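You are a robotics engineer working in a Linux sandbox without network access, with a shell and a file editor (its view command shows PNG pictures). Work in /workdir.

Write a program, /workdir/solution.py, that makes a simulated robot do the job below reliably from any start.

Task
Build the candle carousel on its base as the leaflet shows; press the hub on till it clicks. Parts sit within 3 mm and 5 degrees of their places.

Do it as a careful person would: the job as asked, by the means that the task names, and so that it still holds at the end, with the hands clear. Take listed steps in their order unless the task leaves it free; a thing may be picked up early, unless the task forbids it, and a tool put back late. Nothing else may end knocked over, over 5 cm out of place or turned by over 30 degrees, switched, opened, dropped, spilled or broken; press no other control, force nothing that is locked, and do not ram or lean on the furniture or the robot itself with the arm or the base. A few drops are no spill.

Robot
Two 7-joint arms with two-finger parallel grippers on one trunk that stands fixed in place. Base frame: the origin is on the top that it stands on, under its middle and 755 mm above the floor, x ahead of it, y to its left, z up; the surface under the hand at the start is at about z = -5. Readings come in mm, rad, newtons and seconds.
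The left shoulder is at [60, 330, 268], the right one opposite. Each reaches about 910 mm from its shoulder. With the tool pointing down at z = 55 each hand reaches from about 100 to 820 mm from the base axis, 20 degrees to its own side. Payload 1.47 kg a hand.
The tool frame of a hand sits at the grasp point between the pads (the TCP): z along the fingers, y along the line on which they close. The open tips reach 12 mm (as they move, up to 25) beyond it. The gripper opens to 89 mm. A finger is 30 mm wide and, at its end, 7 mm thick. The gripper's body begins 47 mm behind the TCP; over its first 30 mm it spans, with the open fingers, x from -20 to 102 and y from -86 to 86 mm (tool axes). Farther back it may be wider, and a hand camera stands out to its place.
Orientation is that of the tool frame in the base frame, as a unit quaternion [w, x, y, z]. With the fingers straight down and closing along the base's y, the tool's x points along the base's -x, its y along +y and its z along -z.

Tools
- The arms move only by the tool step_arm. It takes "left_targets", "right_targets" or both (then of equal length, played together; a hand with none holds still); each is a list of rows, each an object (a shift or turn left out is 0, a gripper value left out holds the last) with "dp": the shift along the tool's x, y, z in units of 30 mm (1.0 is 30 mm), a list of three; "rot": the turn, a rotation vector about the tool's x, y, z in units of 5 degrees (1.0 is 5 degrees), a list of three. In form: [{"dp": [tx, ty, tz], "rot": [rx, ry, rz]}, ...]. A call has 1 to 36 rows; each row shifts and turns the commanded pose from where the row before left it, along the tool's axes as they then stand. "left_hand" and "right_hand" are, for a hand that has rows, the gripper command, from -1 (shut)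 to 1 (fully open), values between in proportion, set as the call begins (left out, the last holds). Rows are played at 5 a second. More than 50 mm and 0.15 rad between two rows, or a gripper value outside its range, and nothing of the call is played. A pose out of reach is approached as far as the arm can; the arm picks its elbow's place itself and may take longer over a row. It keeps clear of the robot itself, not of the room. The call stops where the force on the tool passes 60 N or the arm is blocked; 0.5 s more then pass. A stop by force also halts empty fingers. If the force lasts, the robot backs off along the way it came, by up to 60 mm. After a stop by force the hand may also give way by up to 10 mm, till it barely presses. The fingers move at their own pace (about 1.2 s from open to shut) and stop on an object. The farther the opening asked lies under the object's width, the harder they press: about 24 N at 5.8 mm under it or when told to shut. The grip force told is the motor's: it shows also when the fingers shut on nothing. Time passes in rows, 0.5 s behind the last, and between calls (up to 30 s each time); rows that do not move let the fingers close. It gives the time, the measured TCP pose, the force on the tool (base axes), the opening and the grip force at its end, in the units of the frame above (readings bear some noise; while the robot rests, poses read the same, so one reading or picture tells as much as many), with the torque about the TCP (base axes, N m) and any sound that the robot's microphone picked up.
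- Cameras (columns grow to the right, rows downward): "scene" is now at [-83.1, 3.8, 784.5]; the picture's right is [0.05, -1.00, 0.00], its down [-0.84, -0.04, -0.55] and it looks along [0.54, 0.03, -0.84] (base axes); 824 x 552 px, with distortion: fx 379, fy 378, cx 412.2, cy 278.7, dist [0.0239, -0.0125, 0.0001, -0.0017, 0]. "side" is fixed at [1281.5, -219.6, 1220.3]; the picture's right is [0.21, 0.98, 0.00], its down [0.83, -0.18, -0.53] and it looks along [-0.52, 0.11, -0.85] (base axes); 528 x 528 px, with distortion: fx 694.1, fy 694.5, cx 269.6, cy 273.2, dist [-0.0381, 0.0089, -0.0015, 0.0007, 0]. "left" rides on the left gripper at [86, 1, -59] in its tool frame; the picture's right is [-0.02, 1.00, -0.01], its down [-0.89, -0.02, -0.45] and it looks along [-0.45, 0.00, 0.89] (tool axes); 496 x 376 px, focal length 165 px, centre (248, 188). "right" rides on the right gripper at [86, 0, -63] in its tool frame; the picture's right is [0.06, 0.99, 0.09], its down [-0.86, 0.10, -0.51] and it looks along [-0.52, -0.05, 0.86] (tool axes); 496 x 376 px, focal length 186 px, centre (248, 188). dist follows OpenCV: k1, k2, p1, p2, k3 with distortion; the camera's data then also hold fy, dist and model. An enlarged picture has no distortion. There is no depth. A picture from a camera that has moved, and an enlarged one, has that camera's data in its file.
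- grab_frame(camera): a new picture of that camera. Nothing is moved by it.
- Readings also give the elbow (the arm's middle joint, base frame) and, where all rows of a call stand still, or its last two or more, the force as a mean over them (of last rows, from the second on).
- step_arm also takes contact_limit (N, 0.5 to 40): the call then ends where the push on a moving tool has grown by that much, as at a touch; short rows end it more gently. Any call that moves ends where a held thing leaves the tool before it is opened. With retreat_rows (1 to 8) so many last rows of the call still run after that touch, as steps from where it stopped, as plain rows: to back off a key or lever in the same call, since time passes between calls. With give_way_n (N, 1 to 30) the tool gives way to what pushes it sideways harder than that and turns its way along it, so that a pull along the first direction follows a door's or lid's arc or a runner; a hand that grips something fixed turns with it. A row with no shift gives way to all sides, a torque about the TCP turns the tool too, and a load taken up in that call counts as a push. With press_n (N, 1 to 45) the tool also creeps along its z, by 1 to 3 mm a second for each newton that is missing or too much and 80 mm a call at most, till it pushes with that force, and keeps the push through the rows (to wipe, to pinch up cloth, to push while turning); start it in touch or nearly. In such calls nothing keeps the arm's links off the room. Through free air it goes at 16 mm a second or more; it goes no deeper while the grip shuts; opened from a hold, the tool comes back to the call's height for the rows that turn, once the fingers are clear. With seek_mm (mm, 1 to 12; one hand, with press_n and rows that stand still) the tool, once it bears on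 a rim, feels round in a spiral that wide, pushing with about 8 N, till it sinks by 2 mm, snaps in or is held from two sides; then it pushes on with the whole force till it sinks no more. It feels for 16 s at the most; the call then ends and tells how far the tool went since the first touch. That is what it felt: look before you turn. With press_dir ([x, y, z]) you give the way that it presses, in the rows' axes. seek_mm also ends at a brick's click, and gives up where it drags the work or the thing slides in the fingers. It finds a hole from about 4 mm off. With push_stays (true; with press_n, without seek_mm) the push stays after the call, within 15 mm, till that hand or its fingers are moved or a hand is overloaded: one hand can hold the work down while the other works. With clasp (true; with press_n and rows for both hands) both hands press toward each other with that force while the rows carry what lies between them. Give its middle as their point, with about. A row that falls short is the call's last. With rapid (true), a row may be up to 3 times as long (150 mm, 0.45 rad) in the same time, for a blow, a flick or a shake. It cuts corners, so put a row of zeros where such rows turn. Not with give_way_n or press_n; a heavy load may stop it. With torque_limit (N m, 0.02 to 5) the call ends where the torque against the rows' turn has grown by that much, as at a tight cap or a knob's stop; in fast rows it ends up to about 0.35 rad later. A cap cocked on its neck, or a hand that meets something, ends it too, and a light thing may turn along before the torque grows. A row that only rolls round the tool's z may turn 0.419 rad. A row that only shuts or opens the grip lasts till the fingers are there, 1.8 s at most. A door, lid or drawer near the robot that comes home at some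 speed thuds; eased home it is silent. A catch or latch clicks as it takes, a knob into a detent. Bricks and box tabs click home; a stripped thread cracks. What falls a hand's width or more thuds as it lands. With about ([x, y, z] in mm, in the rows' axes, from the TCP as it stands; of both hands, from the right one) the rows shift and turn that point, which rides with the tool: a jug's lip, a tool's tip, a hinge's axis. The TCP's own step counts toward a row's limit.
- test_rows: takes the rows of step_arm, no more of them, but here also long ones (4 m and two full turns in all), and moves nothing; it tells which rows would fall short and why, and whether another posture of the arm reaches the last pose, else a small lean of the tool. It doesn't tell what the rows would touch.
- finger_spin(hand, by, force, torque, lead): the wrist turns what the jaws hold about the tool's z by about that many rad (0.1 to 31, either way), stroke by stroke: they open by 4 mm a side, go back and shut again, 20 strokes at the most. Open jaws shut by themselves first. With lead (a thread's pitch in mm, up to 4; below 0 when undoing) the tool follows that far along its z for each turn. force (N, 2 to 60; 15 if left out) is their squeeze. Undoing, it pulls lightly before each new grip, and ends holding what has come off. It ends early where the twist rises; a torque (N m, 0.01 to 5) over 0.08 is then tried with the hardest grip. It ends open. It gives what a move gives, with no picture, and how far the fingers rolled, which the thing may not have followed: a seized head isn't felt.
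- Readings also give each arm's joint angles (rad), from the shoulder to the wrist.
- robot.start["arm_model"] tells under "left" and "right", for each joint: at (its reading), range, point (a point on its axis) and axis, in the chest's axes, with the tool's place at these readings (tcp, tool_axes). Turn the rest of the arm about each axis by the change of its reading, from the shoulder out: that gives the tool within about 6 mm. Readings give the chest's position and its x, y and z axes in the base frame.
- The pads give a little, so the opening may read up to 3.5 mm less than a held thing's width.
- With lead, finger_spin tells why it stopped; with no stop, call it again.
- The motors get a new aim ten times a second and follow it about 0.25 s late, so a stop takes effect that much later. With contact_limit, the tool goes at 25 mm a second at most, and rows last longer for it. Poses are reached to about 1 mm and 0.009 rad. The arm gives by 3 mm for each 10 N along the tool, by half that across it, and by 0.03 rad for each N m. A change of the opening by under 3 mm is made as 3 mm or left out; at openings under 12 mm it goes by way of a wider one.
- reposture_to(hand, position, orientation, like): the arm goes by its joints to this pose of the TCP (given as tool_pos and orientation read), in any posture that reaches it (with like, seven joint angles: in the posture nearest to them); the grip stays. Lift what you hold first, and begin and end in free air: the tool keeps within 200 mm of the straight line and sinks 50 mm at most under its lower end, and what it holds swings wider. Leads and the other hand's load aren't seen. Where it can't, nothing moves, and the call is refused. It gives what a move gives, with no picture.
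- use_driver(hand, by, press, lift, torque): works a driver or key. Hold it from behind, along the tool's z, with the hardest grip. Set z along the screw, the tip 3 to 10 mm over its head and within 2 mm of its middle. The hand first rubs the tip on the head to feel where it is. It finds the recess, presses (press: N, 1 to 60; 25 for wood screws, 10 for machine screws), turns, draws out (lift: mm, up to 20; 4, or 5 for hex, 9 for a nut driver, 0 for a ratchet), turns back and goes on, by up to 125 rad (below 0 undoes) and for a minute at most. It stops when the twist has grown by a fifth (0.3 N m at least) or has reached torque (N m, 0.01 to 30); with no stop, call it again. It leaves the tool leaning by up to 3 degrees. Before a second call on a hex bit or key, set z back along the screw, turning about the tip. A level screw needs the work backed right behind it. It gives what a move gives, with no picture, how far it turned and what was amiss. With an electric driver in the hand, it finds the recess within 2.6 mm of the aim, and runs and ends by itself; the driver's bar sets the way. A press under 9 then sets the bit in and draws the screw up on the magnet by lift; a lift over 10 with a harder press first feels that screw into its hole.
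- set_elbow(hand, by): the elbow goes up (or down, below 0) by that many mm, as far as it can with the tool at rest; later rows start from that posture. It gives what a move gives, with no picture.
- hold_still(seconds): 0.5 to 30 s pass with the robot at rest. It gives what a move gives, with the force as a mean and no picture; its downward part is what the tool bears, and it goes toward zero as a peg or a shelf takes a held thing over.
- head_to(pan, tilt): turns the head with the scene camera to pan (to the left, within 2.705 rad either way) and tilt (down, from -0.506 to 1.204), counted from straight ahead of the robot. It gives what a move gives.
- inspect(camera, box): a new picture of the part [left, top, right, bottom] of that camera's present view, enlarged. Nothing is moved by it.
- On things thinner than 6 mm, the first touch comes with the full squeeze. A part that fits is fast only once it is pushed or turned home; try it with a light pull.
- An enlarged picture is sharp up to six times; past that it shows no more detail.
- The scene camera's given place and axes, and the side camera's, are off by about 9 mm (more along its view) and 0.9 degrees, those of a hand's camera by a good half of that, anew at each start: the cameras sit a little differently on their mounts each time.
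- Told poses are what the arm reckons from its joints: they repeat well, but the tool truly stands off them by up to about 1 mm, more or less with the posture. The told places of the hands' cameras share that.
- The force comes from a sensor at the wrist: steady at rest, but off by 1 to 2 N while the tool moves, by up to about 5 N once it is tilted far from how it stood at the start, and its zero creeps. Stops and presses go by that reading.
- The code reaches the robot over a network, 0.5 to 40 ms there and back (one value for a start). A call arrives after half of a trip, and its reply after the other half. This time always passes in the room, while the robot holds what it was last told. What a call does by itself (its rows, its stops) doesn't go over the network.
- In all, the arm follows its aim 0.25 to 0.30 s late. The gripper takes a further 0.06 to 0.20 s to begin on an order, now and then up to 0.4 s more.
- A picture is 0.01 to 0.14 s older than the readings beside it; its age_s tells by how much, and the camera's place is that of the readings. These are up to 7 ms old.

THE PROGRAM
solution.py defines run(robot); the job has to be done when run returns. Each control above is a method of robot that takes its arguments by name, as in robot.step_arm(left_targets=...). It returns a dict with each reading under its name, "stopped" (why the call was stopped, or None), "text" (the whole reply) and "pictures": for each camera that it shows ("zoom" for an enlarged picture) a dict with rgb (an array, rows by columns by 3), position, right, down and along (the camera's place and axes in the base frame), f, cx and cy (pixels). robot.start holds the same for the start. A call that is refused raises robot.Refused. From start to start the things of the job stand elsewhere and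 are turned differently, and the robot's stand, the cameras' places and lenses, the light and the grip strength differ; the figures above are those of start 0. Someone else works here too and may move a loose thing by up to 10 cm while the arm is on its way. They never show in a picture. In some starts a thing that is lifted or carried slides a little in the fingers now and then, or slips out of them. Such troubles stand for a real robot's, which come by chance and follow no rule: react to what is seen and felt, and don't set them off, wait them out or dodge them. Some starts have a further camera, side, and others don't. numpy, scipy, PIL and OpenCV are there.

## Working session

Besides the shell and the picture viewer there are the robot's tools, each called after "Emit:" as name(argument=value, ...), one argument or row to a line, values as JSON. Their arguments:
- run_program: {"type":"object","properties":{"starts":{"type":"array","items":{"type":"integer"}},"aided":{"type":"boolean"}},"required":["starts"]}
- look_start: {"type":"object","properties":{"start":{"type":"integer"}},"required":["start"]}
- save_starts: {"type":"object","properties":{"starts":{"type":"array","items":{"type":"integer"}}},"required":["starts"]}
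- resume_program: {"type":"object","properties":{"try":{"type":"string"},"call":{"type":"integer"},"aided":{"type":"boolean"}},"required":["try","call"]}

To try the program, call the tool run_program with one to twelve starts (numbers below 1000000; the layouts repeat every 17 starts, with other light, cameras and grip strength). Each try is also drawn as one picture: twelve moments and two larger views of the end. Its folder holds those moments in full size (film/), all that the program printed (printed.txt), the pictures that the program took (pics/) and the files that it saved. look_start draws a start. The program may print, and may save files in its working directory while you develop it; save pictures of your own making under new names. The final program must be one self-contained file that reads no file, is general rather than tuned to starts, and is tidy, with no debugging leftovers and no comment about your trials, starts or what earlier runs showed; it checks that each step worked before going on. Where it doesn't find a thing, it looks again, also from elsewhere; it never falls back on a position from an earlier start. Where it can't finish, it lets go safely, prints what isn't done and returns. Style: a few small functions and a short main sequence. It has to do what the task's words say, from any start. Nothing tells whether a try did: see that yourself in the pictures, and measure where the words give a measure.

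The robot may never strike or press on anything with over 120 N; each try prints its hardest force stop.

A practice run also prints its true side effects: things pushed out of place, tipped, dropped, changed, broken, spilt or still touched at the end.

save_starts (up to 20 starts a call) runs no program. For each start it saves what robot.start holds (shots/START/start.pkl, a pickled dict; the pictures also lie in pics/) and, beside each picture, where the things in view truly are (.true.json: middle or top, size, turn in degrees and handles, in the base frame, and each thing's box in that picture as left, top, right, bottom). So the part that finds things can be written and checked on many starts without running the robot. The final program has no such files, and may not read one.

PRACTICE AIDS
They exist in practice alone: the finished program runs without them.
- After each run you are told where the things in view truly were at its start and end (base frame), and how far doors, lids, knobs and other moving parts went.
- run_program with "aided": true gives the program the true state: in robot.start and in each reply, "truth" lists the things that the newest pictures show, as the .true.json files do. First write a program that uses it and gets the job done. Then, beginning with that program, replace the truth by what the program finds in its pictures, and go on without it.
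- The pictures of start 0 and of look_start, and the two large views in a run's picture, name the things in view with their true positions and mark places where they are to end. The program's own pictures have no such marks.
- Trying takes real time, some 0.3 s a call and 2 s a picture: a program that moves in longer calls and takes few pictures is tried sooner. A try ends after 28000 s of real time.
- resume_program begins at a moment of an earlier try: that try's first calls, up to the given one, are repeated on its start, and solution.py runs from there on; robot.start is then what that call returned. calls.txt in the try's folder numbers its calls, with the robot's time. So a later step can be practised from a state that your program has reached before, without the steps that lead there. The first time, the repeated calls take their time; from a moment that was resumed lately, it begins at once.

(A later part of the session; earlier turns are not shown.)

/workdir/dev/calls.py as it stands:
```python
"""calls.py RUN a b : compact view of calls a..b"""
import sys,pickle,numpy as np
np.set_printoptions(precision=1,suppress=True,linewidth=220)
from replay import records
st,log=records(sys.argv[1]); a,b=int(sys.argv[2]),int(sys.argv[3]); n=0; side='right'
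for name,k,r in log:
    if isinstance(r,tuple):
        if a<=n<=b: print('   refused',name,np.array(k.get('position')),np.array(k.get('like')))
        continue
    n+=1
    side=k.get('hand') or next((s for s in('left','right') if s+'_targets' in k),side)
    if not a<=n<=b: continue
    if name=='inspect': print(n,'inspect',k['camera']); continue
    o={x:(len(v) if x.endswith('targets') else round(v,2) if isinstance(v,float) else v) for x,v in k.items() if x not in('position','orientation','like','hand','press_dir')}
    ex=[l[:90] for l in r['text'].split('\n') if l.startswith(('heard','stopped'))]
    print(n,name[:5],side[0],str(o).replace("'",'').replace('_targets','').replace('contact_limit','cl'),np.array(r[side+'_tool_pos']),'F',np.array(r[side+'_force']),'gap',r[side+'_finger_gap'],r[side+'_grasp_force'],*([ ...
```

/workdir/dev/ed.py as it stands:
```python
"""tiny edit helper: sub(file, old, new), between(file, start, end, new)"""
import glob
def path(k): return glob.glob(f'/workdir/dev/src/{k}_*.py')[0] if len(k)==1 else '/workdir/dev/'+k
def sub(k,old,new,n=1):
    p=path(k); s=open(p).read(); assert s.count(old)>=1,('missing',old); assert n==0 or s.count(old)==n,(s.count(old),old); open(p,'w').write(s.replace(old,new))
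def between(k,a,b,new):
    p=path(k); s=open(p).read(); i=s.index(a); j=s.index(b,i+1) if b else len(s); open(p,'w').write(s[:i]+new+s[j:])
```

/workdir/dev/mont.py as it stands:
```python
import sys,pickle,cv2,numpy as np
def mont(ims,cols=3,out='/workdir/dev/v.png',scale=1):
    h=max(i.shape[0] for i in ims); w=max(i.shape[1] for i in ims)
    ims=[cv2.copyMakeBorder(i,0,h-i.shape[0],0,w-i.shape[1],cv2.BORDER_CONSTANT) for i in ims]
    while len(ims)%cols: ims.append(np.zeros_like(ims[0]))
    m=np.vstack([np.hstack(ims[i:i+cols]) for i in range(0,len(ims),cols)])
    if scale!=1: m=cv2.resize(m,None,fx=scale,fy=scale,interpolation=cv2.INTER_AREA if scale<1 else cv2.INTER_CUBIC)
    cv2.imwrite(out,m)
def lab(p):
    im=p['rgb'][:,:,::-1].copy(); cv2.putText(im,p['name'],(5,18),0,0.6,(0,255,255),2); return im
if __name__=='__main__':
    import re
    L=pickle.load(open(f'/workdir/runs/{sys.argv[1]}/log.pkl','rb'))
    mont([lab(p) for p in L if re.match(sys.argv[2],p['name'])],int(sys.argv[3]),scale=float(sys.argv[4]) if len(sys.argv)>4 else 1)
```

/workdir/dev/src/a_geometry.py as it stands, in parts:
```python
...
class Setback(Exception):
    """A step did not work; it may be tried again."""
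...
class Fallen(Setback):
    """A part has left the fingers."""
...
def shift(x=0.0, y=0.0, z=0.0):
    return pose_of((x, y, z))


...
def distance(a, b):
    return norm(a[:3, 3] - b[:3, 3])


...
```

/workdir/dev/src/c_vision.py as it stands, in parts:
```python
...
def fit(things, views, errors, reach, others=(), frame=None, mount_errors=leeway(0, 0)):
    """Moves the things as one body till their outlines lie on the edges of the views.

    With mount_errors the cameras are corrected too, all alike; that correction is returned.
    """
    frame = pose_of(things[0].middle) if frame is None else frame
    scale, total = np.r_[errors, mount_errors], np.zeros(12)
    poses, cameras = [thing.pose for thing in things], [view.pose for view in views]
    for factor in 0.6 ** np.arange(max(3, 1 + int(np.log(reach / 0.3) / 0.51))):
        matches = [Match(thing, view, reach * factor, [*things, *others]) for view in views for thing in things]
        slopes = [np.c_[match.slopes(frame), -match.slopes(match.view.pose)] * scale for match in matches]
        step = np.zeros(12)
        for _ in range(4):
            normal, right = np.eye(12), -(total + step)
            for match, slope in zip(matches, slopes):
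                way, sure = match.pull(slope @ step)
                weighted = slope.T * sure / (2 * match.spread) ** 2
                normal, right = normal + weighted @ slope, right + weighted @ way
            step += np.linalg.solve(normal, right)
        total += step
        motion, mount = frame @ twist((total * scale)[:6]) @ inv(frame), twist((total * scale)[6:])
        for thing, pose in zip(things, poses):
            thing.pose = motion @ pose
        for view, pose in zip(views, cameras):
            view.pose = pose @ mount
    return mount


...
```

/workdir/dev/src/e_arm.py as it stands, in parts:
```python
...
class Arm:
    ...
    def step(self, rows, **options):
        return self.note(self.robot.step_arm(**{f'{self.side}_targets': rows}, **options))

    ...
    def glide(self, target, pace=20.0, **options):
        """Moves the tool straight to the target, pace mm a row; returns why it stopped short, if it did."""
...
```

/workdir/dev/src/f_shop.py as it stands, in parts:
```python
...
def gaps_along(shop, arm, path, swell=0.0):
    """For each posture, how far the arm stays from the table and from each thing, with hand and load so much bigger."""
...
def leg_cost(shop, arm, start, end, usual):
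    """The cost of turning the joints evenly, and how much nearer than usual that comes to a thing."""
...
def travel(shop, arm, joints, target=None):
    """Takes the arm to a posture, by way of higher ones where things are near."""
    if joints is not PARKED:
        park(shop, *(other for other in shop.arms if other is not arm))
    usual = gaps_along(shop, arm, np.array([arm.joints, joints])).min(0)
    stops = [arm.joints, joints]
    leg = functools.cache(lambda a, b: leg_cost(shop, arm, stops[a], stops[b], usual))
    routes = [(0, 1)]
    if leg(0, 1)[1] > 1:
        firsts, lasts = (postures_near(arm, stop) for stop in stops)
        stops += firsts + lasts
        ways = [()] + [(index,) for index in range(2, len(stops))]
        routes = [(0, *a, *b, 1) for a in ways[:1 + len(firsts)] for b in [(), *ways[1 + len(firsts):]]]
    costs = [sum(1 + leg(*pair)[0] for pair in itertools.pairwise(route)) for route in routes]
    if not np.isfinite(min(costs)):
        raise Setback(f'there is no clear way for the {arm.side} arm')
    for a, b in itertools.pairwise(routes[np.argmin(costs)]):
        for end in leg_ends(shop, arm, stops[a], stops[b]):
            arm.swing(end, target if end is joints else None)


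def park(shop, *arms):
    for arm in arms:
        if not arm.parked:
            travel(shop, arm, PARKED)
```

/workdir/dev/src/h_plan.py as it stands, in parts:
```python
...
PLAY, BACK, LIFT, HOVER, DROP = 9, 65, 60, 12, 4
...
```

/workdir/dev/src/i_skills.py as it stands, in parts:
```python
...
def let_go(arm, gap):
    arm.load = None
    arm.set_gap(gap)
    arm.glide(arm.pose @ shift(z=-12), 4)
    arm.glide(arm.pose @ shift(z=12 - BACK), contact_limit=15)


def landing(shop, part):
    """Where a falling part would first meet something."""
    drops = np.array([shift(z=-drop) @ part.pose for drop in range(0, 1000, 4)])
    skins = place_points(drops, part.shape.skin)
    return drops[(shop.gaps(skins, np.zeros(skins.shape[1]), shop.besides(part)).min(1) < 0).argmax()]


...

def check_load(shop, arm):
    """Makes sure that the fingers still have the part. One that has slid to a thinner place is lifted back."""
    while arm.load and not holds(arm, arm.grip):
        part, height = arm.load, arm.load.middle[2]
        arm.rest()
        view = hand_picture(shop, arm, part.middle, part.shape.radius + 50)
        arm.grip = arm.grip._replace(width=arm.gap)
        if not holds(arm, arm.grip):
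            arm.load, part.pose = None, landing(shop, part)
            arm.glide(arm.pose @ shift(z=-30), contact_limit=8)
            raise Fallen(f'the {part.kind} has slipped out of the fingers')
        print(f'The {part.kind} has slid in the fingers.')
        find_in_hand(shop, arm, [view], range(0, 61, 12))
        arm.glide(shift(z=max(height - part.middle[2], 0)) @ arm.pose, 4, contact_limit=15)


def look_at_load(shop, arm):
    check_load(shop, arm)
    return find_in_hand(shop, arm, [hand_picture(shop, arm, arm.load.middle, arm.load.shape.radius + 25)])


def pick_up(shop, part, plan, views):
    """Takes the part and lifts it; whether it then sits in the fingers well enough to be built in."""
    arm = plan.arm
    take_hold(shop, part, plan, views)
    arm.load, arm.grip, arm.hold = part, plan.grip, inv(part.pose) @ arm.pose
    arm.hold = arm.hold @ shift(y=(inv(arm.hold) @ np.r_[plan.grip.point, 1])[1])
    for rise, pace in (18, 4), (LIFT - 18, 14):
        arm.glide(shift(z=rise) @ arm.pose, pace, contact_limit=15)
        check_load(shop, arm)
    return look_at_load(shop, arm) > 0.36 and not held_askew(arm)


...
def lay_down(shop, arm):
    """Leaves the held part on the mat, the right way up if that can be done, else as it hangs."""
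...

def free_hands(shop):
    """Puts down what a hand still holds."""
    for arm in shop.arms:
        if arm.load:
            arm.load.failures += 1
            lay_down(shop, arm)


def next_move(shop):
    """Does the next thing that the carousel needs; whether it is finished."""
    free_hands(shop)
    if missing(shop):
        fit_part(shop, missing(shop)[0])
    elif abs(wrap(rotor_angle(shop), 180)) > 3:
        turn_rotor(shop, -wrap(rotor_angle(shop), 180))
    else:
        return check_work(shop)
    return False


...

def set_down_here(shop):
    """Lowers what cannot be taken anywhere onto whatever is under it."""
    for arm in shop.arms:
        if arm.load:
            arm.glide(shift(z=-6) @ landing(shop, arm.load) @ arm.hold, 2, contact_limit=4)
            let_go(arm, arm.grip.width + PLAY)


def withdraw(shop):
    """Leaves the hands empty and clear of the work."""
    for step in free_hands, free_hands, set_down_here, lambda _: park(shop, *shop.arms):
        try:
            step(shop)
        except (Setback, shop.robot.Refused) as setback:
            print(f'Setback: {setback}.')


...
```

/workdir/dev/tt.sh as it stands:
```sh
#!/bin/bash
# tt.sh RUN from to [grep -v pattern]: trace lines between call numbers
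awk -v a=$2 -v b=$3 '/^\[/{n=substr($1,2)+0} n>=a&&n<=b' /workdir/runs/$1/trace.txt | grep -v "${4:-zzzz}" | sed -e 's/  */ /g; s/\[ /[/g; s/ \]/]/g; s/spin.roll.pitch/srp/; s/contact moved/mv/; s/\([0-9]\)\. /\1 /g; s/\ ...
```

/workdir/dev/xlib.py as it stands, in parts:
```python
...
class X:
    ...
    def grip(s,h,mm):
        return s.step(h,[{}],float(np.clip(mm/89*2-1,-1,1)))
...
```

```bash
cd /workdir/dev && ls ../runs/043_start15 | head -30; ls ../runs/043_start15/film; head -c 5000 ../runs/043_start15/trace.txt
```

```text
calls.txt
case0079.pk
case0214.pk
case0327.pk
case0374.pk
case0425.pk
case0473.pk
case0517.pk
case0561.pk
case0606.pk
case0651.pk
case0702.pk
case0746.pk
case0789.pk
case0838.pk
case0886.pk
case0934.pk
case0982.pk
case1024.pk
case1070.pk
case1115.pk
d0013_stock.jpg
d0070_stock.jpg
d0079_study_turntable.jpg
d0095_hover_turntable.jpg
d0104_hover_turntable.jpg
d0114_hover_turntable.jpg
d0154_hover_turntable.jpg
d0199_hover_turntable.jpg
d0214_study_turntable.jpg
00_0s.png
01_68s.png
02_107s.png
03_192s.png
04_264s.png
05_366s.png
06_506s.png
07_693s.png
08_950s.png
09_1113s.png
10_1305s.png
11_1464s.png
[13] head [0. 0. 0.] [0. 0. 0.] tiles 6 stock post0.91 post0.88 beam0.88 hub0.87 vane0.86 vane0.82 teal0.73 fir0.72 snow0.66 turn0.60 teal0.57
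[38] calibrated right [ 2.37  0.29 -1.21] [ 0.35  0.   -0.08] base [448.5 -27.2  38.8] ypr[140.2  -0.   -0. ] s0.00
[65] calibrated left [ 1.58 -4.14 -2.08] [0.01 0.48 0.3 ] base [448.4 -26.7  39. ] ypr[139.8  -0.    0. ] s0.00
[70] head [ -6.61  12.41 -12.25] [ 0.06 -0.26  1.34] tiles 6 stock post0.90 post0.89 beam0.88 hub0.88 vane0.86 vane0.80 teal0.72 snow0.68 fir0.67 turn0.52
[79]   anyhow turntable [129.8 126.8  77. ] ypr[101.5  -5.6 -11. ] s0.84
[79] study turntable [135.6 136.3  83. ] ypr[103.2   0.1  -1.6] s0.52 -> turntable [129.8 126.8  77. ] ypr[101.5  -5.6 -11. ] s0.84 14.9s
[79] plan 4.9 left at[ 0.  0. 81.] spin/roll/pitch[120.   0.  30.] early0.0 lean25 0.2s
[91] held turntable [129.4 126.5  77. ] ypr[101.8  -5.8 -11.2] s0.84 gap 17.9 off [ 0.2 -0.4  0.3] q [ 1.09 -0.3   0.    2.71  0.17  1.15 -2.43]
[95]   in hand s0.88 [0.79] contact moved [-0.1  -0.44 -0.39] rot [ 0.4  0.1 -0.5] lean 26 q [ 1.08 -0.42 -0.    2.62  0.15  1.37 -2.4 ]
[104]   in hand s0.86 [0.76, 0.82] contact moved [0.39 0.05 1.29] rot [ 0.3 -0.7 -0.1] lean 30 q [ 0.52  0.51  0.04  1.53  0.38  1.45 -2.35]
[107]     down 4 stop [ 0.8  -1.3  24.62] F [-2.   0.4  4.7]
[108]     down 8 stop [ 0.4  -1.4  24.32] F [-0.6 -0.2  0.8]
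[114]   in hand s0.84 [0.75, 0.79] contact moved [-0.12 -0.03  0.22] rot [ 0.2 -2.6  0.2] lean 30 q [ 0.51  0.52  0.05  1.51  0.38  1.46 -2.36]
[117]     down 4 stop [ 0.36  0.52 21.75] F [-1.   1.4  1.2]
[118]     down 8 stop [ 0.36  0.12 21.85] F [-1.   1.8  1.4]
[122]     down 4 stop [ 0.76 -1.38 19.65] F [-1.5  0.   3.3]
[123]     down 8 stop [ 0.36 -1.18 19.45] F [-0.8  0.   1.2]
[127]     down 4 stop [ 0.96  2.22 17.65] F [-1.1 -0.4  1. ]
[128]     down 8 stop [ 0.96  2.22 17.55] F [-1.1 -0.3  0.9]
[132]     down 4 stop [-0.54  0.92 17.45] F [-0.7  0.   1. ]
[133]     down 8 stop [-0.74  1.12 17.45] F [-1.2  0.1  1. ]
[137]     down 4 stop [ 0.06 -0.38 17.75] F [-1.  -0.1  1. ]
[138]     down 8 stop [-0.04  0.12 17.55] F [-1.3 -0.1  1.1]
[142]     down 4 stop [-0.64 -1.08 17.65] F [-1.1 -0.3  1. ]
[143]     down 8 stop [-0.64 -0.58 17.45] F [-1.  -0.2  1. ]
[147]     down 4 stop [ 0.46 -0.88 17.45] F [-1.1 -0.3  1. ]
[148]     down 8 stop [ 0.36 -0.38 17.05] F [-1.1 -0.2  1. ]
[154]   in hand s0.83 [0.71, 0.81] contact moved [ 0.64 -0.04 -0.13] rot [ 0.1 -3.4 -0.3] lean 33 q [ 0.5   0.56  0.05  1.47  0.41  1.51 -2.37]
[157]     down 4 stop [-0.53 -0.03 15.44] F [-0.8  0.2  1.1]
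[158]     down 8 stop [-0.53 -0.03 15.34] F [-1.1 -0.2  1.2]
[162]     down 4 stop [ 2.07  0.67 15.44] F [-1.  -0.6  1.1]
[163]     down 8 stop [ 2.17  1.17 15.24] F [-1.   0.7  1.1]
[167]     down 4 stop [ 0.77  1.87 14.14] F [-1.1 -1.1  1.2]
[168]     down 8 stop [ 0.87  2.07 14.04] F [-1.1 -0.5  1.3]
[172]     down 4 stop [-1.13  0.87 13.74] F [-1.  -0.7  1.2]
[173]     down 8 stop [-0.73  0.37 13.14] F [-1.2 -0.4  1.4]
[177]     down 4 stop [-1.53 -0.03 12.44] F [-0.6 -0.4  1.2]
[178]     down 8 stop [-1.53  0.07 12.24] F [-0.7 -1.   1.2]
[182]     down 4 stop [-0.63 -2.03 13.04] F [-1.4  0.1  1.3]
[183]     down 8 stop [-0.83 -1.63 12.04] F [-1.1 -0.2  1.2]
[187]     down 4 stop [ 0.47 -0.83 12.84] F [-1.6 -0.6  1. ]
[188]     down 8 stop [ 0.17 -0.63 10.34] F [-1.4 -0.7  0.9]
Setback: the turntable does not go in.
[199]   in hand s0.84 [0.73] contact moved [ 0.11  0.13 -1.57] rot [ 0.1  0.1 -0.7] lean 36 q [ 1.07 -0.45 -0.58  2.61  0.09  1.46 -2.58]
[214] study turntable [192.2 187.7  79.7] ypr[119.9  -0.    0.2] s0.84 -> turntable [192.1 188.2  79.8] ypr[120.3  -0.1   0.2] s0.83 2.7s
[214] plan 4.8 right at[ 0.  0. 81.] spin/roll/pitch[ 90.  -0. -15.] early0.0 lean15 0.2s
[227] held turntable [192.  188.5  79.9] ypr[120.7  -0.    0. ] s0.83 gap 17.9 off [-1.  -0.  -0.3] q [ 1.36  0.26  0.02  2.13 -0.37  0.61 -2.01]
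[231]   in hand s0.88 [0.73] contact moved [ 0.29 -0.03  0.04] rot [-0.2 -0.1 -0.8] lean 15 q [ 1.34  0.16  0.06  2.08 -0.31  0.76 -2.08]
[240]   in hand s0.85 [0.72, 0.78] contact moved [-0.02 -0.21  0.58] rot [ 0.6 -0.1  0.6] lean 15 q [ 0.67  0.35  0.01  1.73 -0.04  1.32 -0.16]
[243]     down 4 stop [ 0.58 -0.29 13.92] F [-0.6  1.4  0.1]
[244]     down 8 stop [0.08 0.01 9.62] F [-1.7  2.1  0. ]
[250]   in hand s0.87 [0.71, 0.82] contact moved [-0.53  0.09  0.01] rot [-0.4 -0.1  0.1] lean 15 q [ 0.67  0.35  0.02  1.73 -0.06  1.32 -0.17]
[253]     down 4 stop [-0.56  0.07 15.09] F [-0.7  0.6  0.2]
[254]     down 8 stop [-0.26  1.27  8.39] F [-0.8  1.9  0.2]
[258]     down 4 stop [ 1.04  0.27 13.89] F [-0.4  1.5  0.4]
[259]     down 8 stop [0.34 0.07 7.59] F [-0.8  2.   0.2]
[263]     down 4 stop [ 0.24  1.87 14.89] F [-0.1  1.   0.2]
[264]     down 8 stop [-0.06  2.07  5.99] F [-0.3  2.1  0.3]
[268]     down 4 stop [-0.26  1.37  4.49] F [0.4 1.1 0. ]
[269]     down 8 stop [-0.46  1.47  4.39] F [ 0.   1.2 -0.3]
[273]     down 4 stop [-0.96  0.27  4.59] F [-0.4  1.6  
```

```bash
cd /workdir/dev && python vs.py 043_start15 2 0.8 '0070_*' '0104_*' '0240_*' '0250_*' 2>&1 | tail -3; cat vs.py
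```

```text
import sys,glob,cv2,numpy as np
from mont import mont
run,cols,sc=sys.argv[1],int(sys.argv[2]),float(sys.argv[3])
fs=[f for p in sys.argv[4:] for f in sorted(glob.glob(f'/workdir/runs/{run}/d{p}*.jpg'))]
ims=[]
for f in fs:
    im=cv2.imread(f); cv2.putText(im,f.split('/runs/')[1][:-4],(4,14),0,.45,(0,255,255),1); ims.append(im)
mont(ims,cols,scale=sc)
```

View /workdir/dev/v.png

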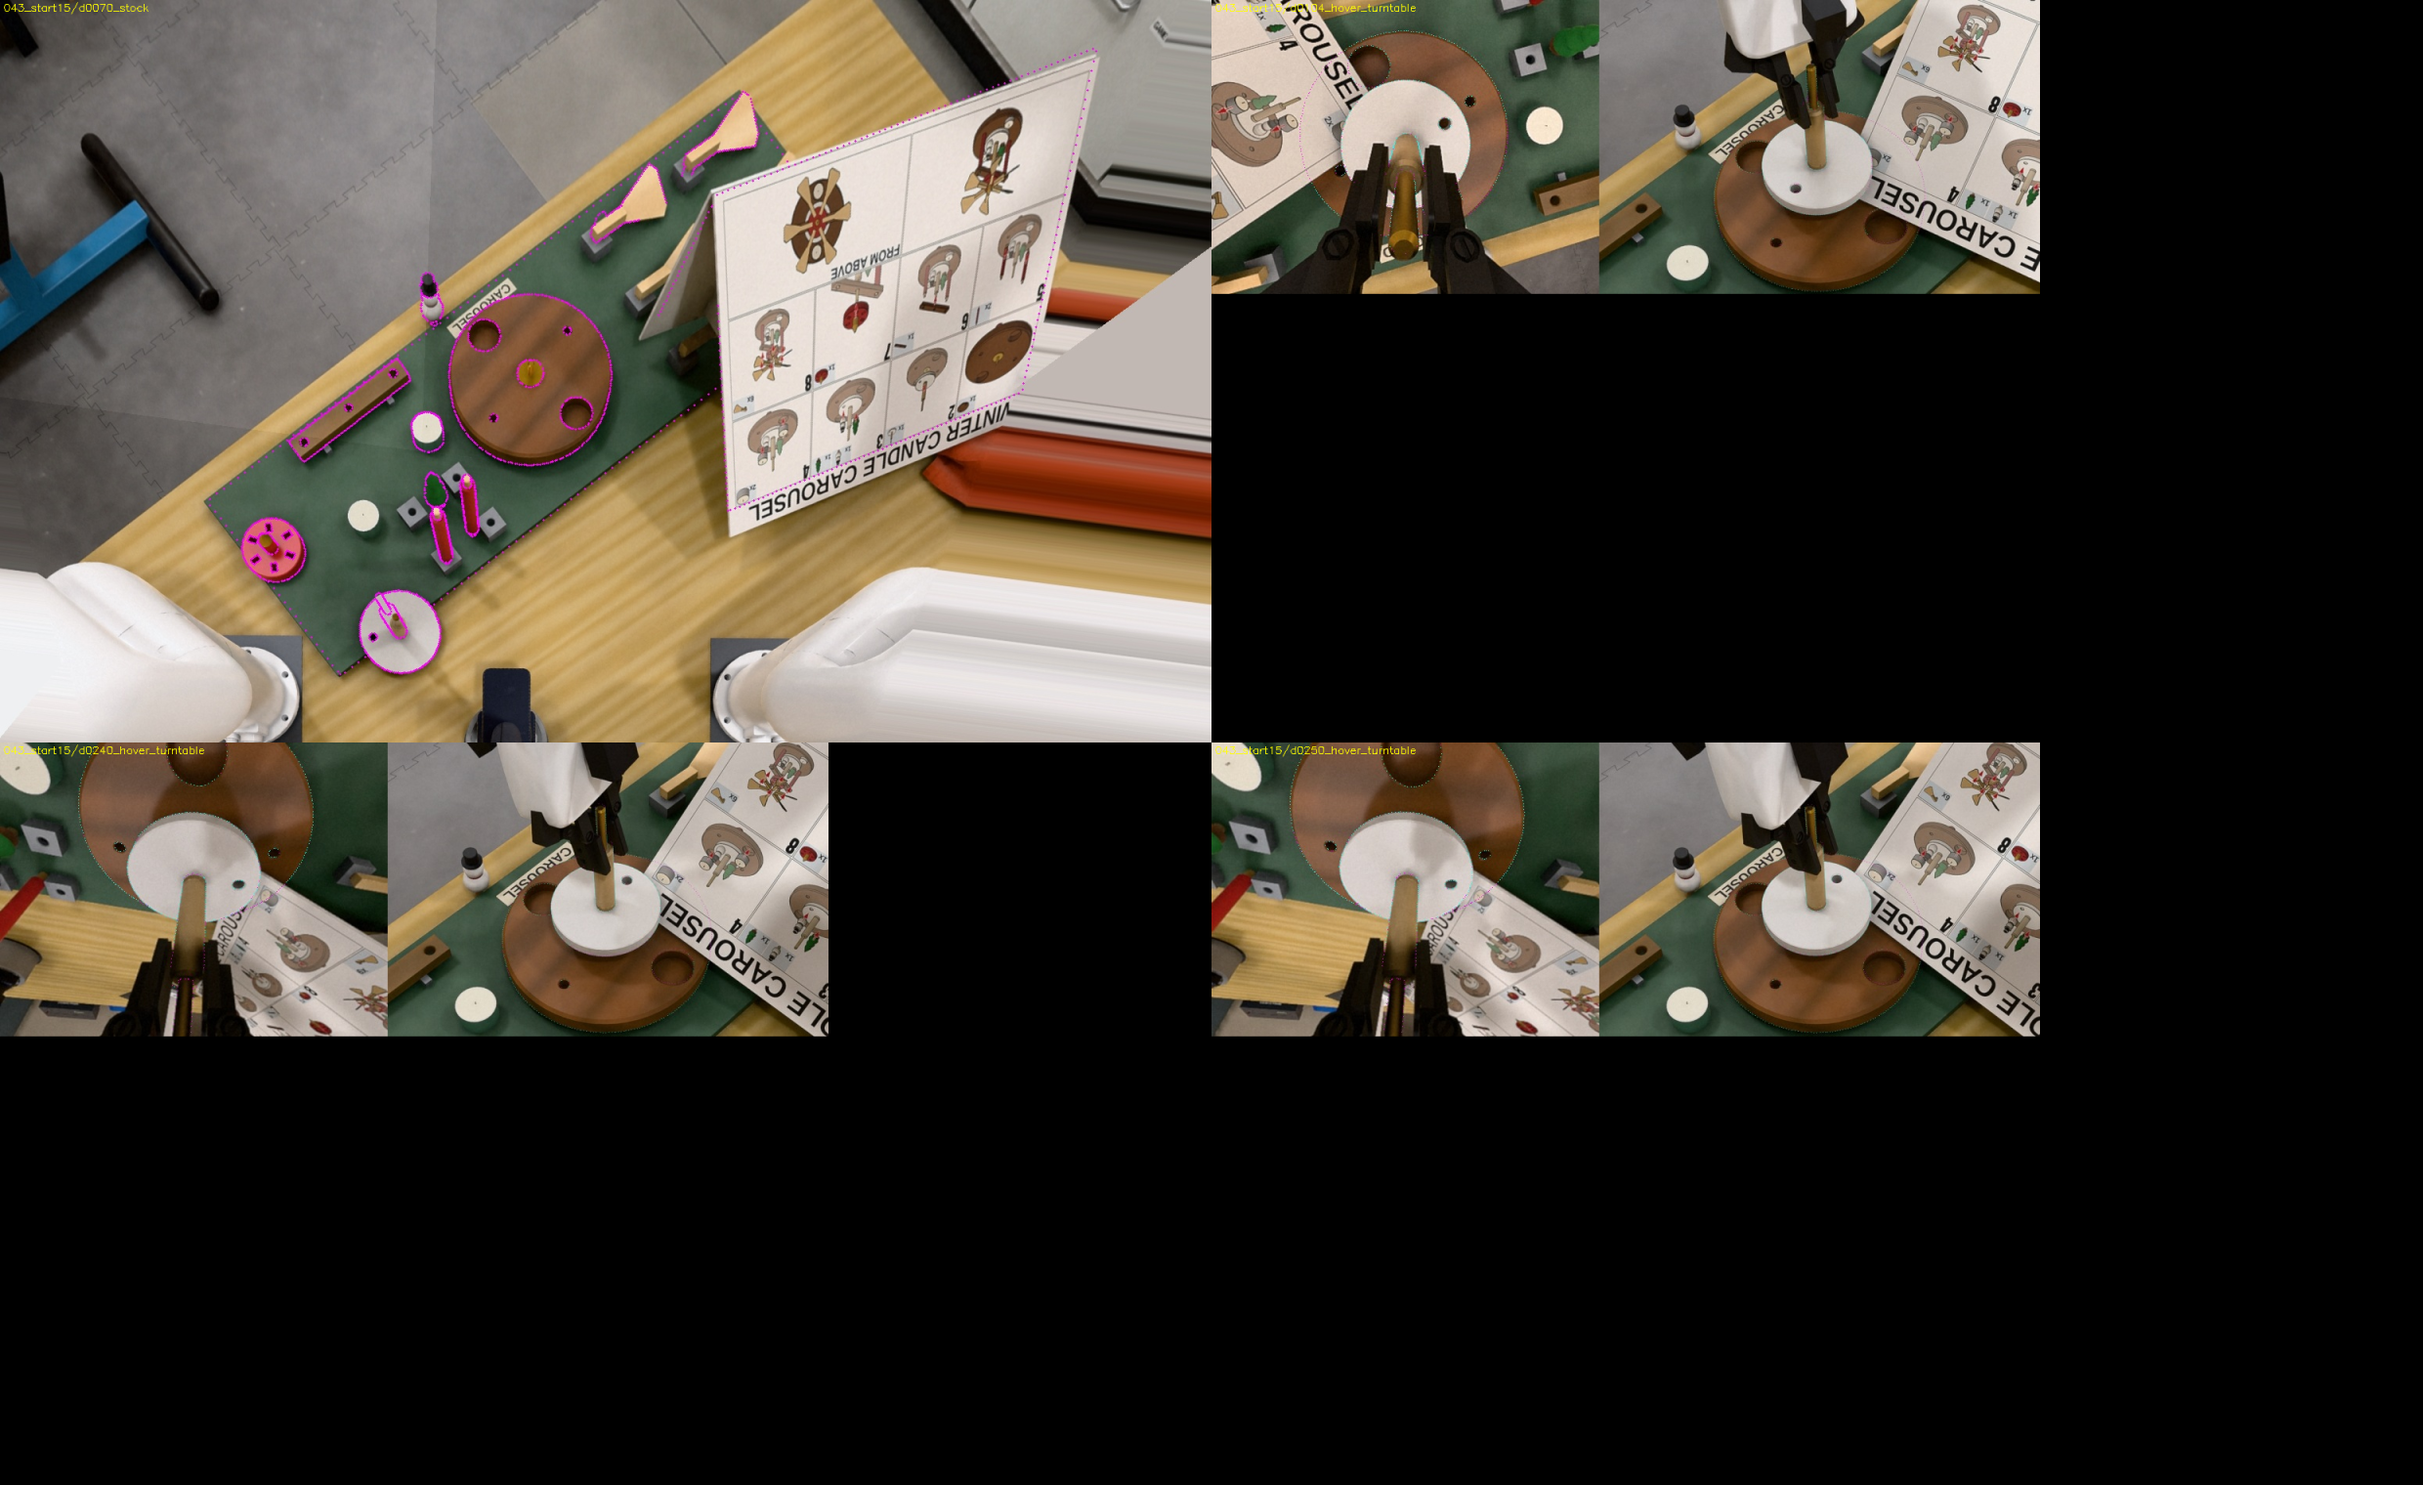

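```bash
cd /workdir/dev && grep -n "Setback\|Stopped" ../runs/043_start168/trace.txt | head -8; n=$(grep -n "no clear way" ../runs/043_start168/trace.txt | head -1 | cut -d: -f1); sed -n "$((n-14)),$((n+3))p" ../runs/043_start168/trace.txt | cut -c1-220; tail -5 ../runs/043_start168/trace.txt; cat t30.py t31.py
```

```text
131:Setback: the vane has slipped out of the fingers.
138:Setback: there is no clear way for the right arm.
139:Setback: there is no clear way for the right arm.
140:Setback: there is no clear way for the right arm.
141:Setback: there is no clear way for the right arm.
142:Setback: there is no clear way for the right arm.
143:Setback: there is no clear way for the right arm.
144:Setback: there is no clear way for the right arm.
[694] study vane [106.  247.2  23.1] ypr[-157.5   -8.1  -58.6] s0.46 -> None 12.4s
[702]   anyhow vane [175.4 235.2  98.7] ypr[-84.2  34.3   7.3] s0.37
[702] study vane [100.  234.4  66.4] ypr[33.4 59.8 59. ] s0.57 -> None 13.0s
[718] study vane [ 521.9 -264.2   41.9] ypr[147.9 -18.4  18.6] s0.55 -> vane [ 515.6 -257.3   27.6] ypr[-52.3   3.3   1.4] s0.94 1.9s
[718] plan 13.5 right at[18.  0.  6.] spin/roll/pitch[ 0. 18. 30.] early0.0 lean37 0.0s
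[731] held vane [ 515.9 -257.6   27.6] ypr[-52.3   3.1   1.4] s0.94 gap 14.4 off [ 0.9 -0.   0.3] q [ 0.01  0.64  0.04  1.69  0.28  1.39 -2.25]
[733]    ! step_arm stopped in row 2 (right hand): the held thing left the tool; the commanded pose is now the measured one
Setback: the vane has slipped out of the fingers.
[752]   carousel moved [-1.86 -0.68 -0.03] 0.00 rotor 179.4->179.3
[752]   misfit vane 0.61 [-0.2 -0.2  0.2] tilt 4.1
[761] study vane [ 516.5 -257.3   39.7] ypr[-52.6   3.    1.3] s0.94 -> vane [ 513.1 -258.2   28.5] ypr[-52.5   3.1   1.5] s0.93 2.7s
[761] plan 15.4 right at[18.  0.  6.] spin/roll/pitch[ 0. 18. 30.] early0.0 lean37 0.0s
[775] held vane [ 513.5 -258.2   28.2] ypr[-52.5   3.1   1.5] s0.93 gap 14.4 off [ 0.9  0.5 -0.1] q [-0.    0.63  0.05  1.71  0.28  1.37 -2.25]
[779]   in hand s0.84 [0.75] contact moved [-1.4   0.61  2.97] rot [ 1.5 -6.6  2.6] lean 37 q [-0.01  0.62  0.06  1.72  0.28  1.38 -2.25]
Setback: there is no clear way for the right arm.
Setback: there is no clear way for the right arm.
Setback: there is no clear way for the right arm.
Setback: there is no clear way for the right arm.
Setback: there is no clear way for the right arm.
Stopped: too many setbacks. Not built in: vane, vane.
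Setback: there is no clear way for the right arm.
Setback: there is no clear way for the right arm.
[787] END setbacks 22 real 1693s cpu 320s sim 1206.0
"""t30.py RUN: replays to the first refused travel and pickles the state"""
import sys,pickle,resource
from replay import *
run=sys.argv[1]
def hook(G):
    tr=G['travel']
    def travel(shop,arm,joints,target=None):
        try: return tr(shop,arm,joints,target)
        except G['Setback'] as e:
            if 'clear way' not in str(e): raise
            things=[(t.kind,t.pose,t.shape.pieces if t.kind=='mat' else None) for t in shop.things]
            pickle.dump(dict(things=things,floor=shop.floor,side=arm.side,q=arm.joints,pose=arm.pose,gap=arm.gap,load=shop.things.index(arm.load) if arm.load else None,hold=arm.hold,goal=joints,target=target,start=shop.robot.start),open(f'/workdir/dev/way_{run}.pk','wb'))
            raise Stop('saved')
    G['travel']=travel
    for name in 'find_mat find_large take_stock calibrate_hands find_bumps study ways_to_take plan_direct plan_detour plan_with_turn carry_over spot_parts look'.split():
        def mk(f,name):
            def w(*a,**k):
                b=resource.getrusage(0).ru_maxrss; r=f(*a,**k); c=resource.getrusage(0).ru_maxrss
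                if c>b+5000: print('   peak',name,b//1024,'->',c//1024)
                return r
            return w
        G[name]=mk(G[name],name)
replay(run,hook=hook,quiet=True)
import sys,pickle,glob,numpy as np
np.set_printoptions(precision=2,suppress=True,linewidth=220)
G=globals()
exec(''.join(open(f).read() for f in sorted(glob.glob('/workdir/dev/src/*.py'))),G)
def load(run):
    D=pickle.load(open(f'/workdir/dev/way_{run}.pk','rb'))
    class R: start=D['start']; Refused=KeyError
    shop=Shop(R); shop.floor=D['floor']; shop.wary=0
    shop.things=[Thing(k,p,Shape(*s) if s else None) for k,p,s in D['things']]
    arm=next(a for a in shop.arms if a.side==D['side'])
    for a in shop.arms: a.joints=PARKED.copy()
    arm.joints,arm.pose,arm.gap,arm.hold=D['q'],D['pose'],D['gap'],D['hold']
    arm.load=shop.things[D['load']] if D['load'] is not None else None
    return shop,arm,D
if __name__=='__main__':
  for run in sys.argv[1:]:
    shop,arm,D=load(run)
    names=['table','trunk']+[t.kind for t in shop.besides(arm.load)]
    print(run,'from',arm.joints,arm.pose[:3,3],'to',D['goal'],D['target'][:3,3], 'easel',shop.the('easel').middle)
    joints=D['goal']
    g=gaps_along(shop, arm, np.array([arm.joints, joints])); usual=g.min(0)
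    print([(n,g[:,i]) for i,n in enumerate(names) if usual[i]<30])
    stops=[arm.joints,joints]+postures_near(arm,arm.joints)+postures_near(arm,joints)
    for i,s in enumerate(stops):
        gg=gaps_along(shop,arm,s[None])[0]
        a=leg_cost(shop,arm,stops[0],s,usual)[2]; b=leg_cost(shop,arm,s,stops[1],usual)[2]
        print(i,s,names[gg.argmin()],gg.min().round(1),'| from0',names[a.argmin()],a.min().round(1),'| to1',names[b.argmin()],b.min().round(1))
```

```bash
cd /workdir/dev && cat replay.py; sed -i "s/names=\['table','trunk'\]/names=['table','trunk','neigh']/" t31.py && python - <<'EOF'
s=open('/workdir/dev/t31.py').read()
s=s.replace("a=leg_cost(shop,arm,stops[0],s,usual)[2]; b=leg_cost(shop,arm,s,stops[1],usual)[2]","a=gaps_along(shop,arm,np.linspace(stops[0],s,60)).min(0); b=gaps_along(shop,arm,np.linspace(s,stops[1],60)).min(0)")
open('/workdir/dev/t31.py','w').write(s)
EOF
time python t30.py 043_start168 | tail -3; python t31.py 043_start168
```

```text
"""replay.py RUN [stop_call]: runs the current code against the recorded replies; leaves shop in G['SHOP']"""
import sys,os,glob,pickle,cv2,numpy as np
os.environ['REPLAY']='1'
class Stop(BaseException): pass
def records(run):
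    if os.path.exists(f'/workdir/runs/{run}/log.pkl'): return pickle.load(open(f'/workdir/runs/{run}/log.pkl','rb'))
    L=[]
    for p in sorted(glob.glob(f'/workdir/runs/{run}/log*.pk')):
        with open(p,'rb') as f:
            while f.peek(1): L.append(pickle.load(f))
    return L[0],L[1:]
def decode(rep):
    return dict(rep,pictures={c:dict(p,rgb=cv2.imdecode(p['rgb'],1)) for c,p in rep['pictures'].items()})
class Fake:
    class Refused(Exception): pass
    def __init__(s,run,stop): s.start,s.log=records(run); s.i=0; s.n=0; s.stop=stop
    def __getattr__(s,n):
        def call(**k):
            if s.i>=len(s.log) or s.n>=s.stop: raise Stop('end')
            name,kw,rep=s.log[s.i]
            if name!=n: raise Stop(f'diverged at {s.n}: {n} vs recorded {name}')
            s.i+=1
            if isinstance(rep,tuple): raise s.Refused(*rep)
            s.n+=1; return decode(rep)
        return call
def replay(run,stop=99999,old=True,hook=None,quiet=False):
    os.makedirs('/workdir/runs/replay',exist_ok=True); os.chdir('/workdir/runs/replay')
    os.system('rm -f *.jpg')
    G={}
    if old: src=open(f'/workdir/runs/{run}/solution.py').read()
    else: src=''.join(open(f).read() for f in sorted(glob.glob('/workdir/dev/src/*.py')))+open('/workdir/dev/debug.py').read()
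    if quiet: os.environ['NOPIC']='1'; G['print']=lambda *a,**k:None
    exec(compile(src,'solution','exec'),G)
    S=G['Shop']
    def Shop(r): G['SHOP']=S(r); return G['SHOP']
    G['Shop']=Shop
    if hook: hook(G)
    try: G['_run'](G['_Spy'](Fake(run,stop)))
    except Stop as e: print('STOP',e)
    return G
if __name__=='__main__': replay(sys.argv[1],int(sys.argv[2]) if len(sys.argv)>2 else 99999,len(sys.argv)<4)
   peak find_large 193 -> 323
   peak find_large 323 -> 342
STOP saved
043_start168 from [-0.01  0.62  0.06  1.72  0.28  1.38 -2.25] [ 506.82 -241.51   56.36] to [ 1.11  0.4   0.    2.    1.22  0.64 -1.58] [249.83 236.53 114.65] easel [ 346.21 -342.75   95.17]
[('table', array([12.34, 75.  ])), ('mat', array([ 0.34, 40.  ])), ('easel', array([ 1.99, 40.  ])), ('vane', array([10.77, 40.  ])), ('holder', array([-3.15, 40.  ]))]
0 [-0.01  0.62  0.06  1.72  0.28  1.38 -2.25] holder -3.2 | from0 holder -3.2 | to1 hub -43.0
1 [ 1.11  0.4   0.    2.    1.22  0.64 -1.58] trunk 40.0 | from0 hub -43.0 | to1 trunk 40.0
2 [-0.02  0.53  0.06  1.7   0.28  1.48 -2.22] easel 10.0 | from0 holder -8.8 | to1 hub -38.8
3 [-0.02  0.46  0.06  1.64  0.28  1.61 -2.18] easel 19.3 | from0 holder -9.0 | to1 hub -27.8
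4 [-0.03  0.4   0.06  1.52  0.29  1.78 -2.14] trunk 40.0 | from0 holder -8.0 | to1 vane -10.0
5 [-0.01  0.42  0.06  1.72  0.28  1.38 -2.25] easel 34.0 | from0 holder -8.4 | to1 hub -28.0
6 [-0.01  0.07  0.06  1.72  0.28  1.38 -2.25] trunk 40.0 | from0 holder -8.9 | to1 hub -0.3
7 [ 0.24  0.42  0.06  1.72  0.28  1.38 -2.25] vane -8.6 | from0 vane -20.7 | to1 hub -27.0
8 [-0.26  0.42  0.06  1.72  0.28  1.38 -2.25] easel -15.5 | from0 easel -16.5 | to1 hub -32.2
9 [-0.01 -0.2   0.06  1.4   0.28  1.38 -2.25] trunk 40.0 | from0 holder -8.1 | to1 trunk 40.0
10 [ 1.1   0.31  0.    2.    1.11  0.69 -1.44] trunk 40.0 | from0 hub -39.7 | to1 trunk 40.0
11 [ 1.09  0.21  0.    1.97  0.98  0.76 -1.28] trunk 40.0 | from0 hub -36.9 | to1 trunk 40.0
12 [ 1.07  0.13  0.    1.89  0.86  0.87 -1.12] trunk 40.0 | from0 vane -35.7 | to1 trunk 40.0
13 [ 1.11  0.2   0.    2.    1.22  0.64 -1.58] trunk 40.0 | from0 hub -35.6 | to1 trunk 40.0
14 [ 1.11 -0.15  0.    2.    1.22  0.64 -1.58] trunk 40.0 | from0 vane -21.8 | to1 trunk 40.0
15 [ 1.36  0.2   0.    2.    1.22  0.64 -1.58] neigh -70.4 | from0 neigh -70.4 | to1 neigh -70.4
16 [ 0.86  0.2   0.    2.    1.22  0.64 -1.58] trunk 40.0 | from0 vane -34.6 | to1 trunk 40.0
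17 [ 1.11 -0.2   0.    1.4   1.22  0.64 -1.58] trunk 40.0 | from0 vane -14.8 | to1 trunk 40.0
real	4m18.468s
user	6m3.311s
sys	0m1.565s
```

```bash
cd /workdir/dev && python calls.py 043_start168 772 787 | cut -c1-260; python vs.py 043_start168 1 1 '0761_*' '0779_*'
```

```text
772 inspect right
773 step_ r {right: 3, cl: 8} [ 514.8 -246.2   61.1] F [-0.3  0.5 -0.5] gap 21.1 0.1
774 step_ r {right: 5, cl: 6} [ 509.  -241.9   51.4] F [-0.1  0.2 -0.6] gap 21.1 0.1
775 step_ r {right: 1, right_hand: -1.0} [ 509.1 -241.9   51.5] F [-0.5  0.1  0. ] gap 14.4 27.9
776 step_ r {right: 5, cl: 15} [ 506.7 -241.2   55.1] F [-4.6  0.4 -2.2] gap 14.4 27.5 stopped in row 5 (right hand): the force on the tool changed by as much as was asked; the 
777 step_ r {right: 3, cl: 15} [ 506.6 -241.5   56.1] F [-4.7  0.  -3.7] gap 14.4 27.7 stopped in row 1 (right hand): the force on the tool changed by as much as was asked; the 
778 hold_ r {seconds: 0.5} [ 506.8 -241.5   56.1] F [-4.4  1.7 -3.3] gap 14.4 27.5
779 inspect right
780 step_ r {right: 3, cl: 4} [ 507.2 -241.9   56.6] F [-4.4  0.1 -1. ] gap 14.4 27.3 stopped in row 3 (right hand): the force on the tool changed by as much as was asked; the 
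781 step_ r {right: 1, right_hand: -0.53} [ 507.1 -242.1   56.7] F [-0.4 -0.3 -1. ] gap 20.7 0.0
782 step_ r {right: 4} [ 515.7 -246.    66.1] F [-0.6 -0.1 -0.5] gap 20.7 0.1
783 step_ r {right: 3, cl: 15} [ 543.3 -261.1  109.1] F [-0.4  0.  -0.3] gap 20.7 0.1
784 repos r {} [ 591.3 -256.   185.2] F [-0.4  0.  -0.5] gap 20.7 0.1
785 repos r {} [ 625.7 -245.3  277.3] F [-0.3 -0.2 -0.5] gap 20.7 0.0
786 repos r {} [ 637.2 -227.9  493. ] F [ 0.1  0.2 -0.6] gap 20.7 0.1
787 repos r {} [ 444.6 -334.2  887.6] F [-0.2  0.  -0.6] gap 20.7 0.0
```

View /workdir/dev/v.png

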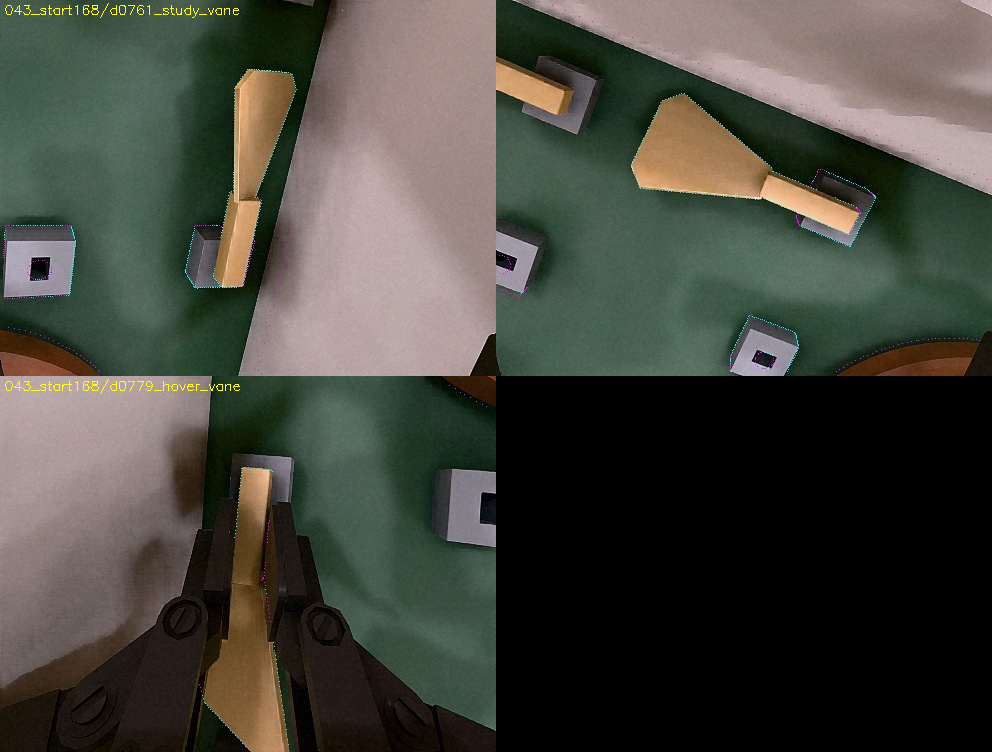

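```bash
cd /workdir/dev && python - <<'EOF'
from ed import *
sub('i','''    arm.load, arm.grip, arm.hold = part, plan.grip, inv(part.pose) @ arm.pose
''','''    arm.load, arm.grip, arm.hold, taken = part, plan.grip, inv(part.pose) @ arm.pose, arm.pose
''')
sub('i','''        check_load(shop, arm)
    return look_at_load(shop, arm) > 0.36''','''        check_load(shop, arm)
    if distance(arm.pose, taken) < 14:
        arm.glide(taken, 2, contact_limit=6)
        let_go(arm, plan.grip.width + PLAY)
        raise Setback(f'the {part.kind} does not come free')
    return look_at_load(shop, arm) > 0.36''')
between('i','def free_hands(shop):','def next_move','''def free_hand(shop, arm):
    """Puts the held part down: on the mat or, if there is no way there, onto whatever is under it."""
    part = arm.load
    for _ in range(4):
        part.failures += 1
        try:
            return lay_down(shop, arm)
        except Setback:
            if not arm.load:
                raise
    arm.glide(shift(z=-6) @ landing(shop, part) @ arm.hold, 2, contact_limit=4)
    let_go(arm, arm.grip.width + PLAY)
    raise Fallen(f'the {part.kind} has had to be left where it was')


def free_hands(shop):
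    for arm in shop.arms:
        if arm.load:
            free_hand(shop, arm)


''')
between('i','def set_down_here(shop):','def withdraw','')
sub('i','for step in free_hands, free_hands, set_down_here, lambda _: park(shop, *shop.arms):\n        try:\n            step(shop)\n','''for _ in range(4):
        try:
            free_hands(shop)
            return park(shop, *shop.arms)
''')
sub('f','''    if not np.isfinite(min(costs)):
        raise''','''    if not np.isfinite(min(costs)):
        if gaps_along(shop, arm, arm.joints[None]).min() < 2:
            arm.glide(shift(z=30) @ arm.pose, 4, contact_limit=8)
        raise''')
sub('f','''"""Takes the arm to a posture, by way of higher ones where things are near."""''','''"""Takes the arm to a posture, by way of higher ones where things are near. Hemmed in, it feels its way up."""''')
EOF
sed -n '/^def withdraw/,$p' src/i_skills.py; grep -n "Setback\|Stopped" ../runs/043_start287/trace.txt | awk -F: '{print $2 $3}' | uniq -c | head; ls ../runs/043_start287/*.jpg | tail -8
```

```text
def withdraw(shop):
    """Leaves the hands empty and clear of the work."""
    for _ in range(4):
        try:
            free_hands(shop)
            return park(shop, *shop.arms)
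        except (Setback, shop.robot.Refused) as setback:
            print(f'Setback: {setback}.')


def run(robot):
    shop = Shop(robot)
    try:
        survey(shop)
        build(shop)
        print('The carousel is built.')
    except (Setback, Hopeless, robot.Refused) as reason:
        print(f'Stopped: {reason}. Not built in: {", ".join(missing(shop)) or "nothing"}.')
    withdraw(shop)
      1 Setback the fingers did not get the tealight.
      1 Setback the tealight cannot be put there as it is held.
      1 Stopped too many setbacks. Not built in
../runs/043_start287/d0823_hover_tealight.jpg
../runs/043_start287/d0827_hover_tealight.jpg
../runs/043_start287/d0845_study_tealight.jpg
../runs/043_start287/d0859_hover_tealight.jpg
../runs/043_start287/d0863_hover_tealight.jpg
../runs/043_start287/d0880_study_tealight.jpg
../runs/043_start287/d0895_hover_tealight.jpg
../runs/043_start287/d0900_hover_tealight.jpg
```

```bash
cd /workdir/dev && ./tt.sh 043_start287 215 330 | head -30; python - <<'EOF'
import cv2,glob
f=sorted(glob.glob('/workdir/runs/043_start287/d*stock.jpg'))[-1]
im=cv2.imread(f); cv2.imwrite('/workdir/dev/v.png',cv2.resize(im,None,fx=.6,fy=.6,interpolation=cv2.INTER_AREA))
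EOF
```

```text
[215] confirm fir True [0.67, 0.7]
[224] study tealight [388.9 98.8 21.9] ypr[-120.8 0.8 0] s0.73 -> tealight [389 99.3 21.8] ypr[-76.7 1.4 -0] s0.70 1.7s
[224] plan 5.2 left at[0 0 17.5] srp[-0 0 -0] early2.0 lean1 0.4s
[231] held tealight [389.4 99.4 22] ypr[-76.6 1.5 -0.2] s0.70 gap 37.6 off [1 -0.3 0.5] q [0.6 0.13 0.01 2.48 -0.03 0.55 -0.69]
[235] in hand s0.86 [0.89] mv [-0.97 0.07 1.1] rot [0.5 0.4 -0.9] lean 1 q [0.6 -0.02 0.02 2.44 -0.02 0.74 -0.7]
[243] in hand s0.77 [0.81, 0.67] mv [0.34 -0.47 -1.1] rot [-1.1 1.3 0] lean 1 q [0.57 0.5 0 1.76 0.01 0.87 1.4]
[246] down 4 stop [-0.48 -0 0.5] F [-0.8 0.3 0.6]
[249] in hand s0.82 [0.87, 0.74] mv [-0.23 0.14 0.1] rot [-0.3 -0.9 0.3] lean 2 q [0.56 0.56 0.01 1.76 0.03 0.84 1.4]
[249] misfit tealight 0.70 [-0.4 -0.4 -1.6] tilt 0.7
[255] misfit tealight 0.69 [-0.2 -0.4 -0.2] tilt 3.1
[255] confirm tealight True [0.8, 0.69]
[264] anyhow tealight [279.3 177.2 21.8] ypr[19.4 1.5 0] s0.66
[264] study tealight [279.7 176.7 22] ypr[-69.3 0.4 0] s0.66 -> tealight [279.3 177.2 21.9] ypr[18.8 1.5 -0] s0.65 5.7s
[264] plan 10.5 right at[0 0 17.5] srp[-0 0 -0] early2.0 lean1 0.2s
Setback: the fingers did not get the tealight.
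[287] study tealight [279.8 177.6 21.9] ypr[18.8 1.2 0.4] s0.65 -> tealight [227.4 204.8 22] ypr[9.3 1.1 0] s0.72 1.6s
[287] plan 10.8 right at[0 0 17.5] srp[-0 0 -0] early2.0 lean1 0.2s
[298] held tealight [228.1 205.6 21.8] ypr[9.4 1.5 -0.2] s0.72 gap 37.2 off [0.2 1 -0.1] q [1.22 0.55 0.04 1.83 -0.01 0.78 0.57]
[302] in hand s0.85 [0.86] mv [-0.53 -0.37 -0.26] rot [0.2 0.2 -0.4] lean 2 q [1.21 0.45 0.05 1.8 -0.01 0.91 0.57]
[310] carousel moved [0.23 2.01 -0.54] -0.72 rotor 179.2->179.8
[310] in hand s0.76 [0.82, 0.59] mv [0.46 0.04 -0.36] rot [-1.3 0.1 -0.1] lean 1 q [0.52 0.14 0.03 2.3 -0.03 0.7 -0.55]
[313] down 4 stop [0.39 -0.54 9.29] F [-0.1 -0.3 -0.1]
[314] down 8 stop [0.19 -0.24 4.39] F [-0.5 0.7 -0.6]
[317] in hand s0.84 [0.89, 0.43] mv [-0.92 -0.09 -1.52] rot [1 12.7 -0.9] lean 1 q [0.51 0.2 0.03 2.29 0.01 0.66 -0.55]
[317] misfit tealight 2.81 [0.1 -0.1 -0.7] tilt 12.6
Setback: the tealight cannot be put there as it is held.
[322] in hand s0.82 [0.91] mv [-0.43 0.02 0.45] rot [-0.2 -0.1 0.4] lean 13 q [0.79 0.19 0.02 2.15 0.07 1.02 0.26]
```

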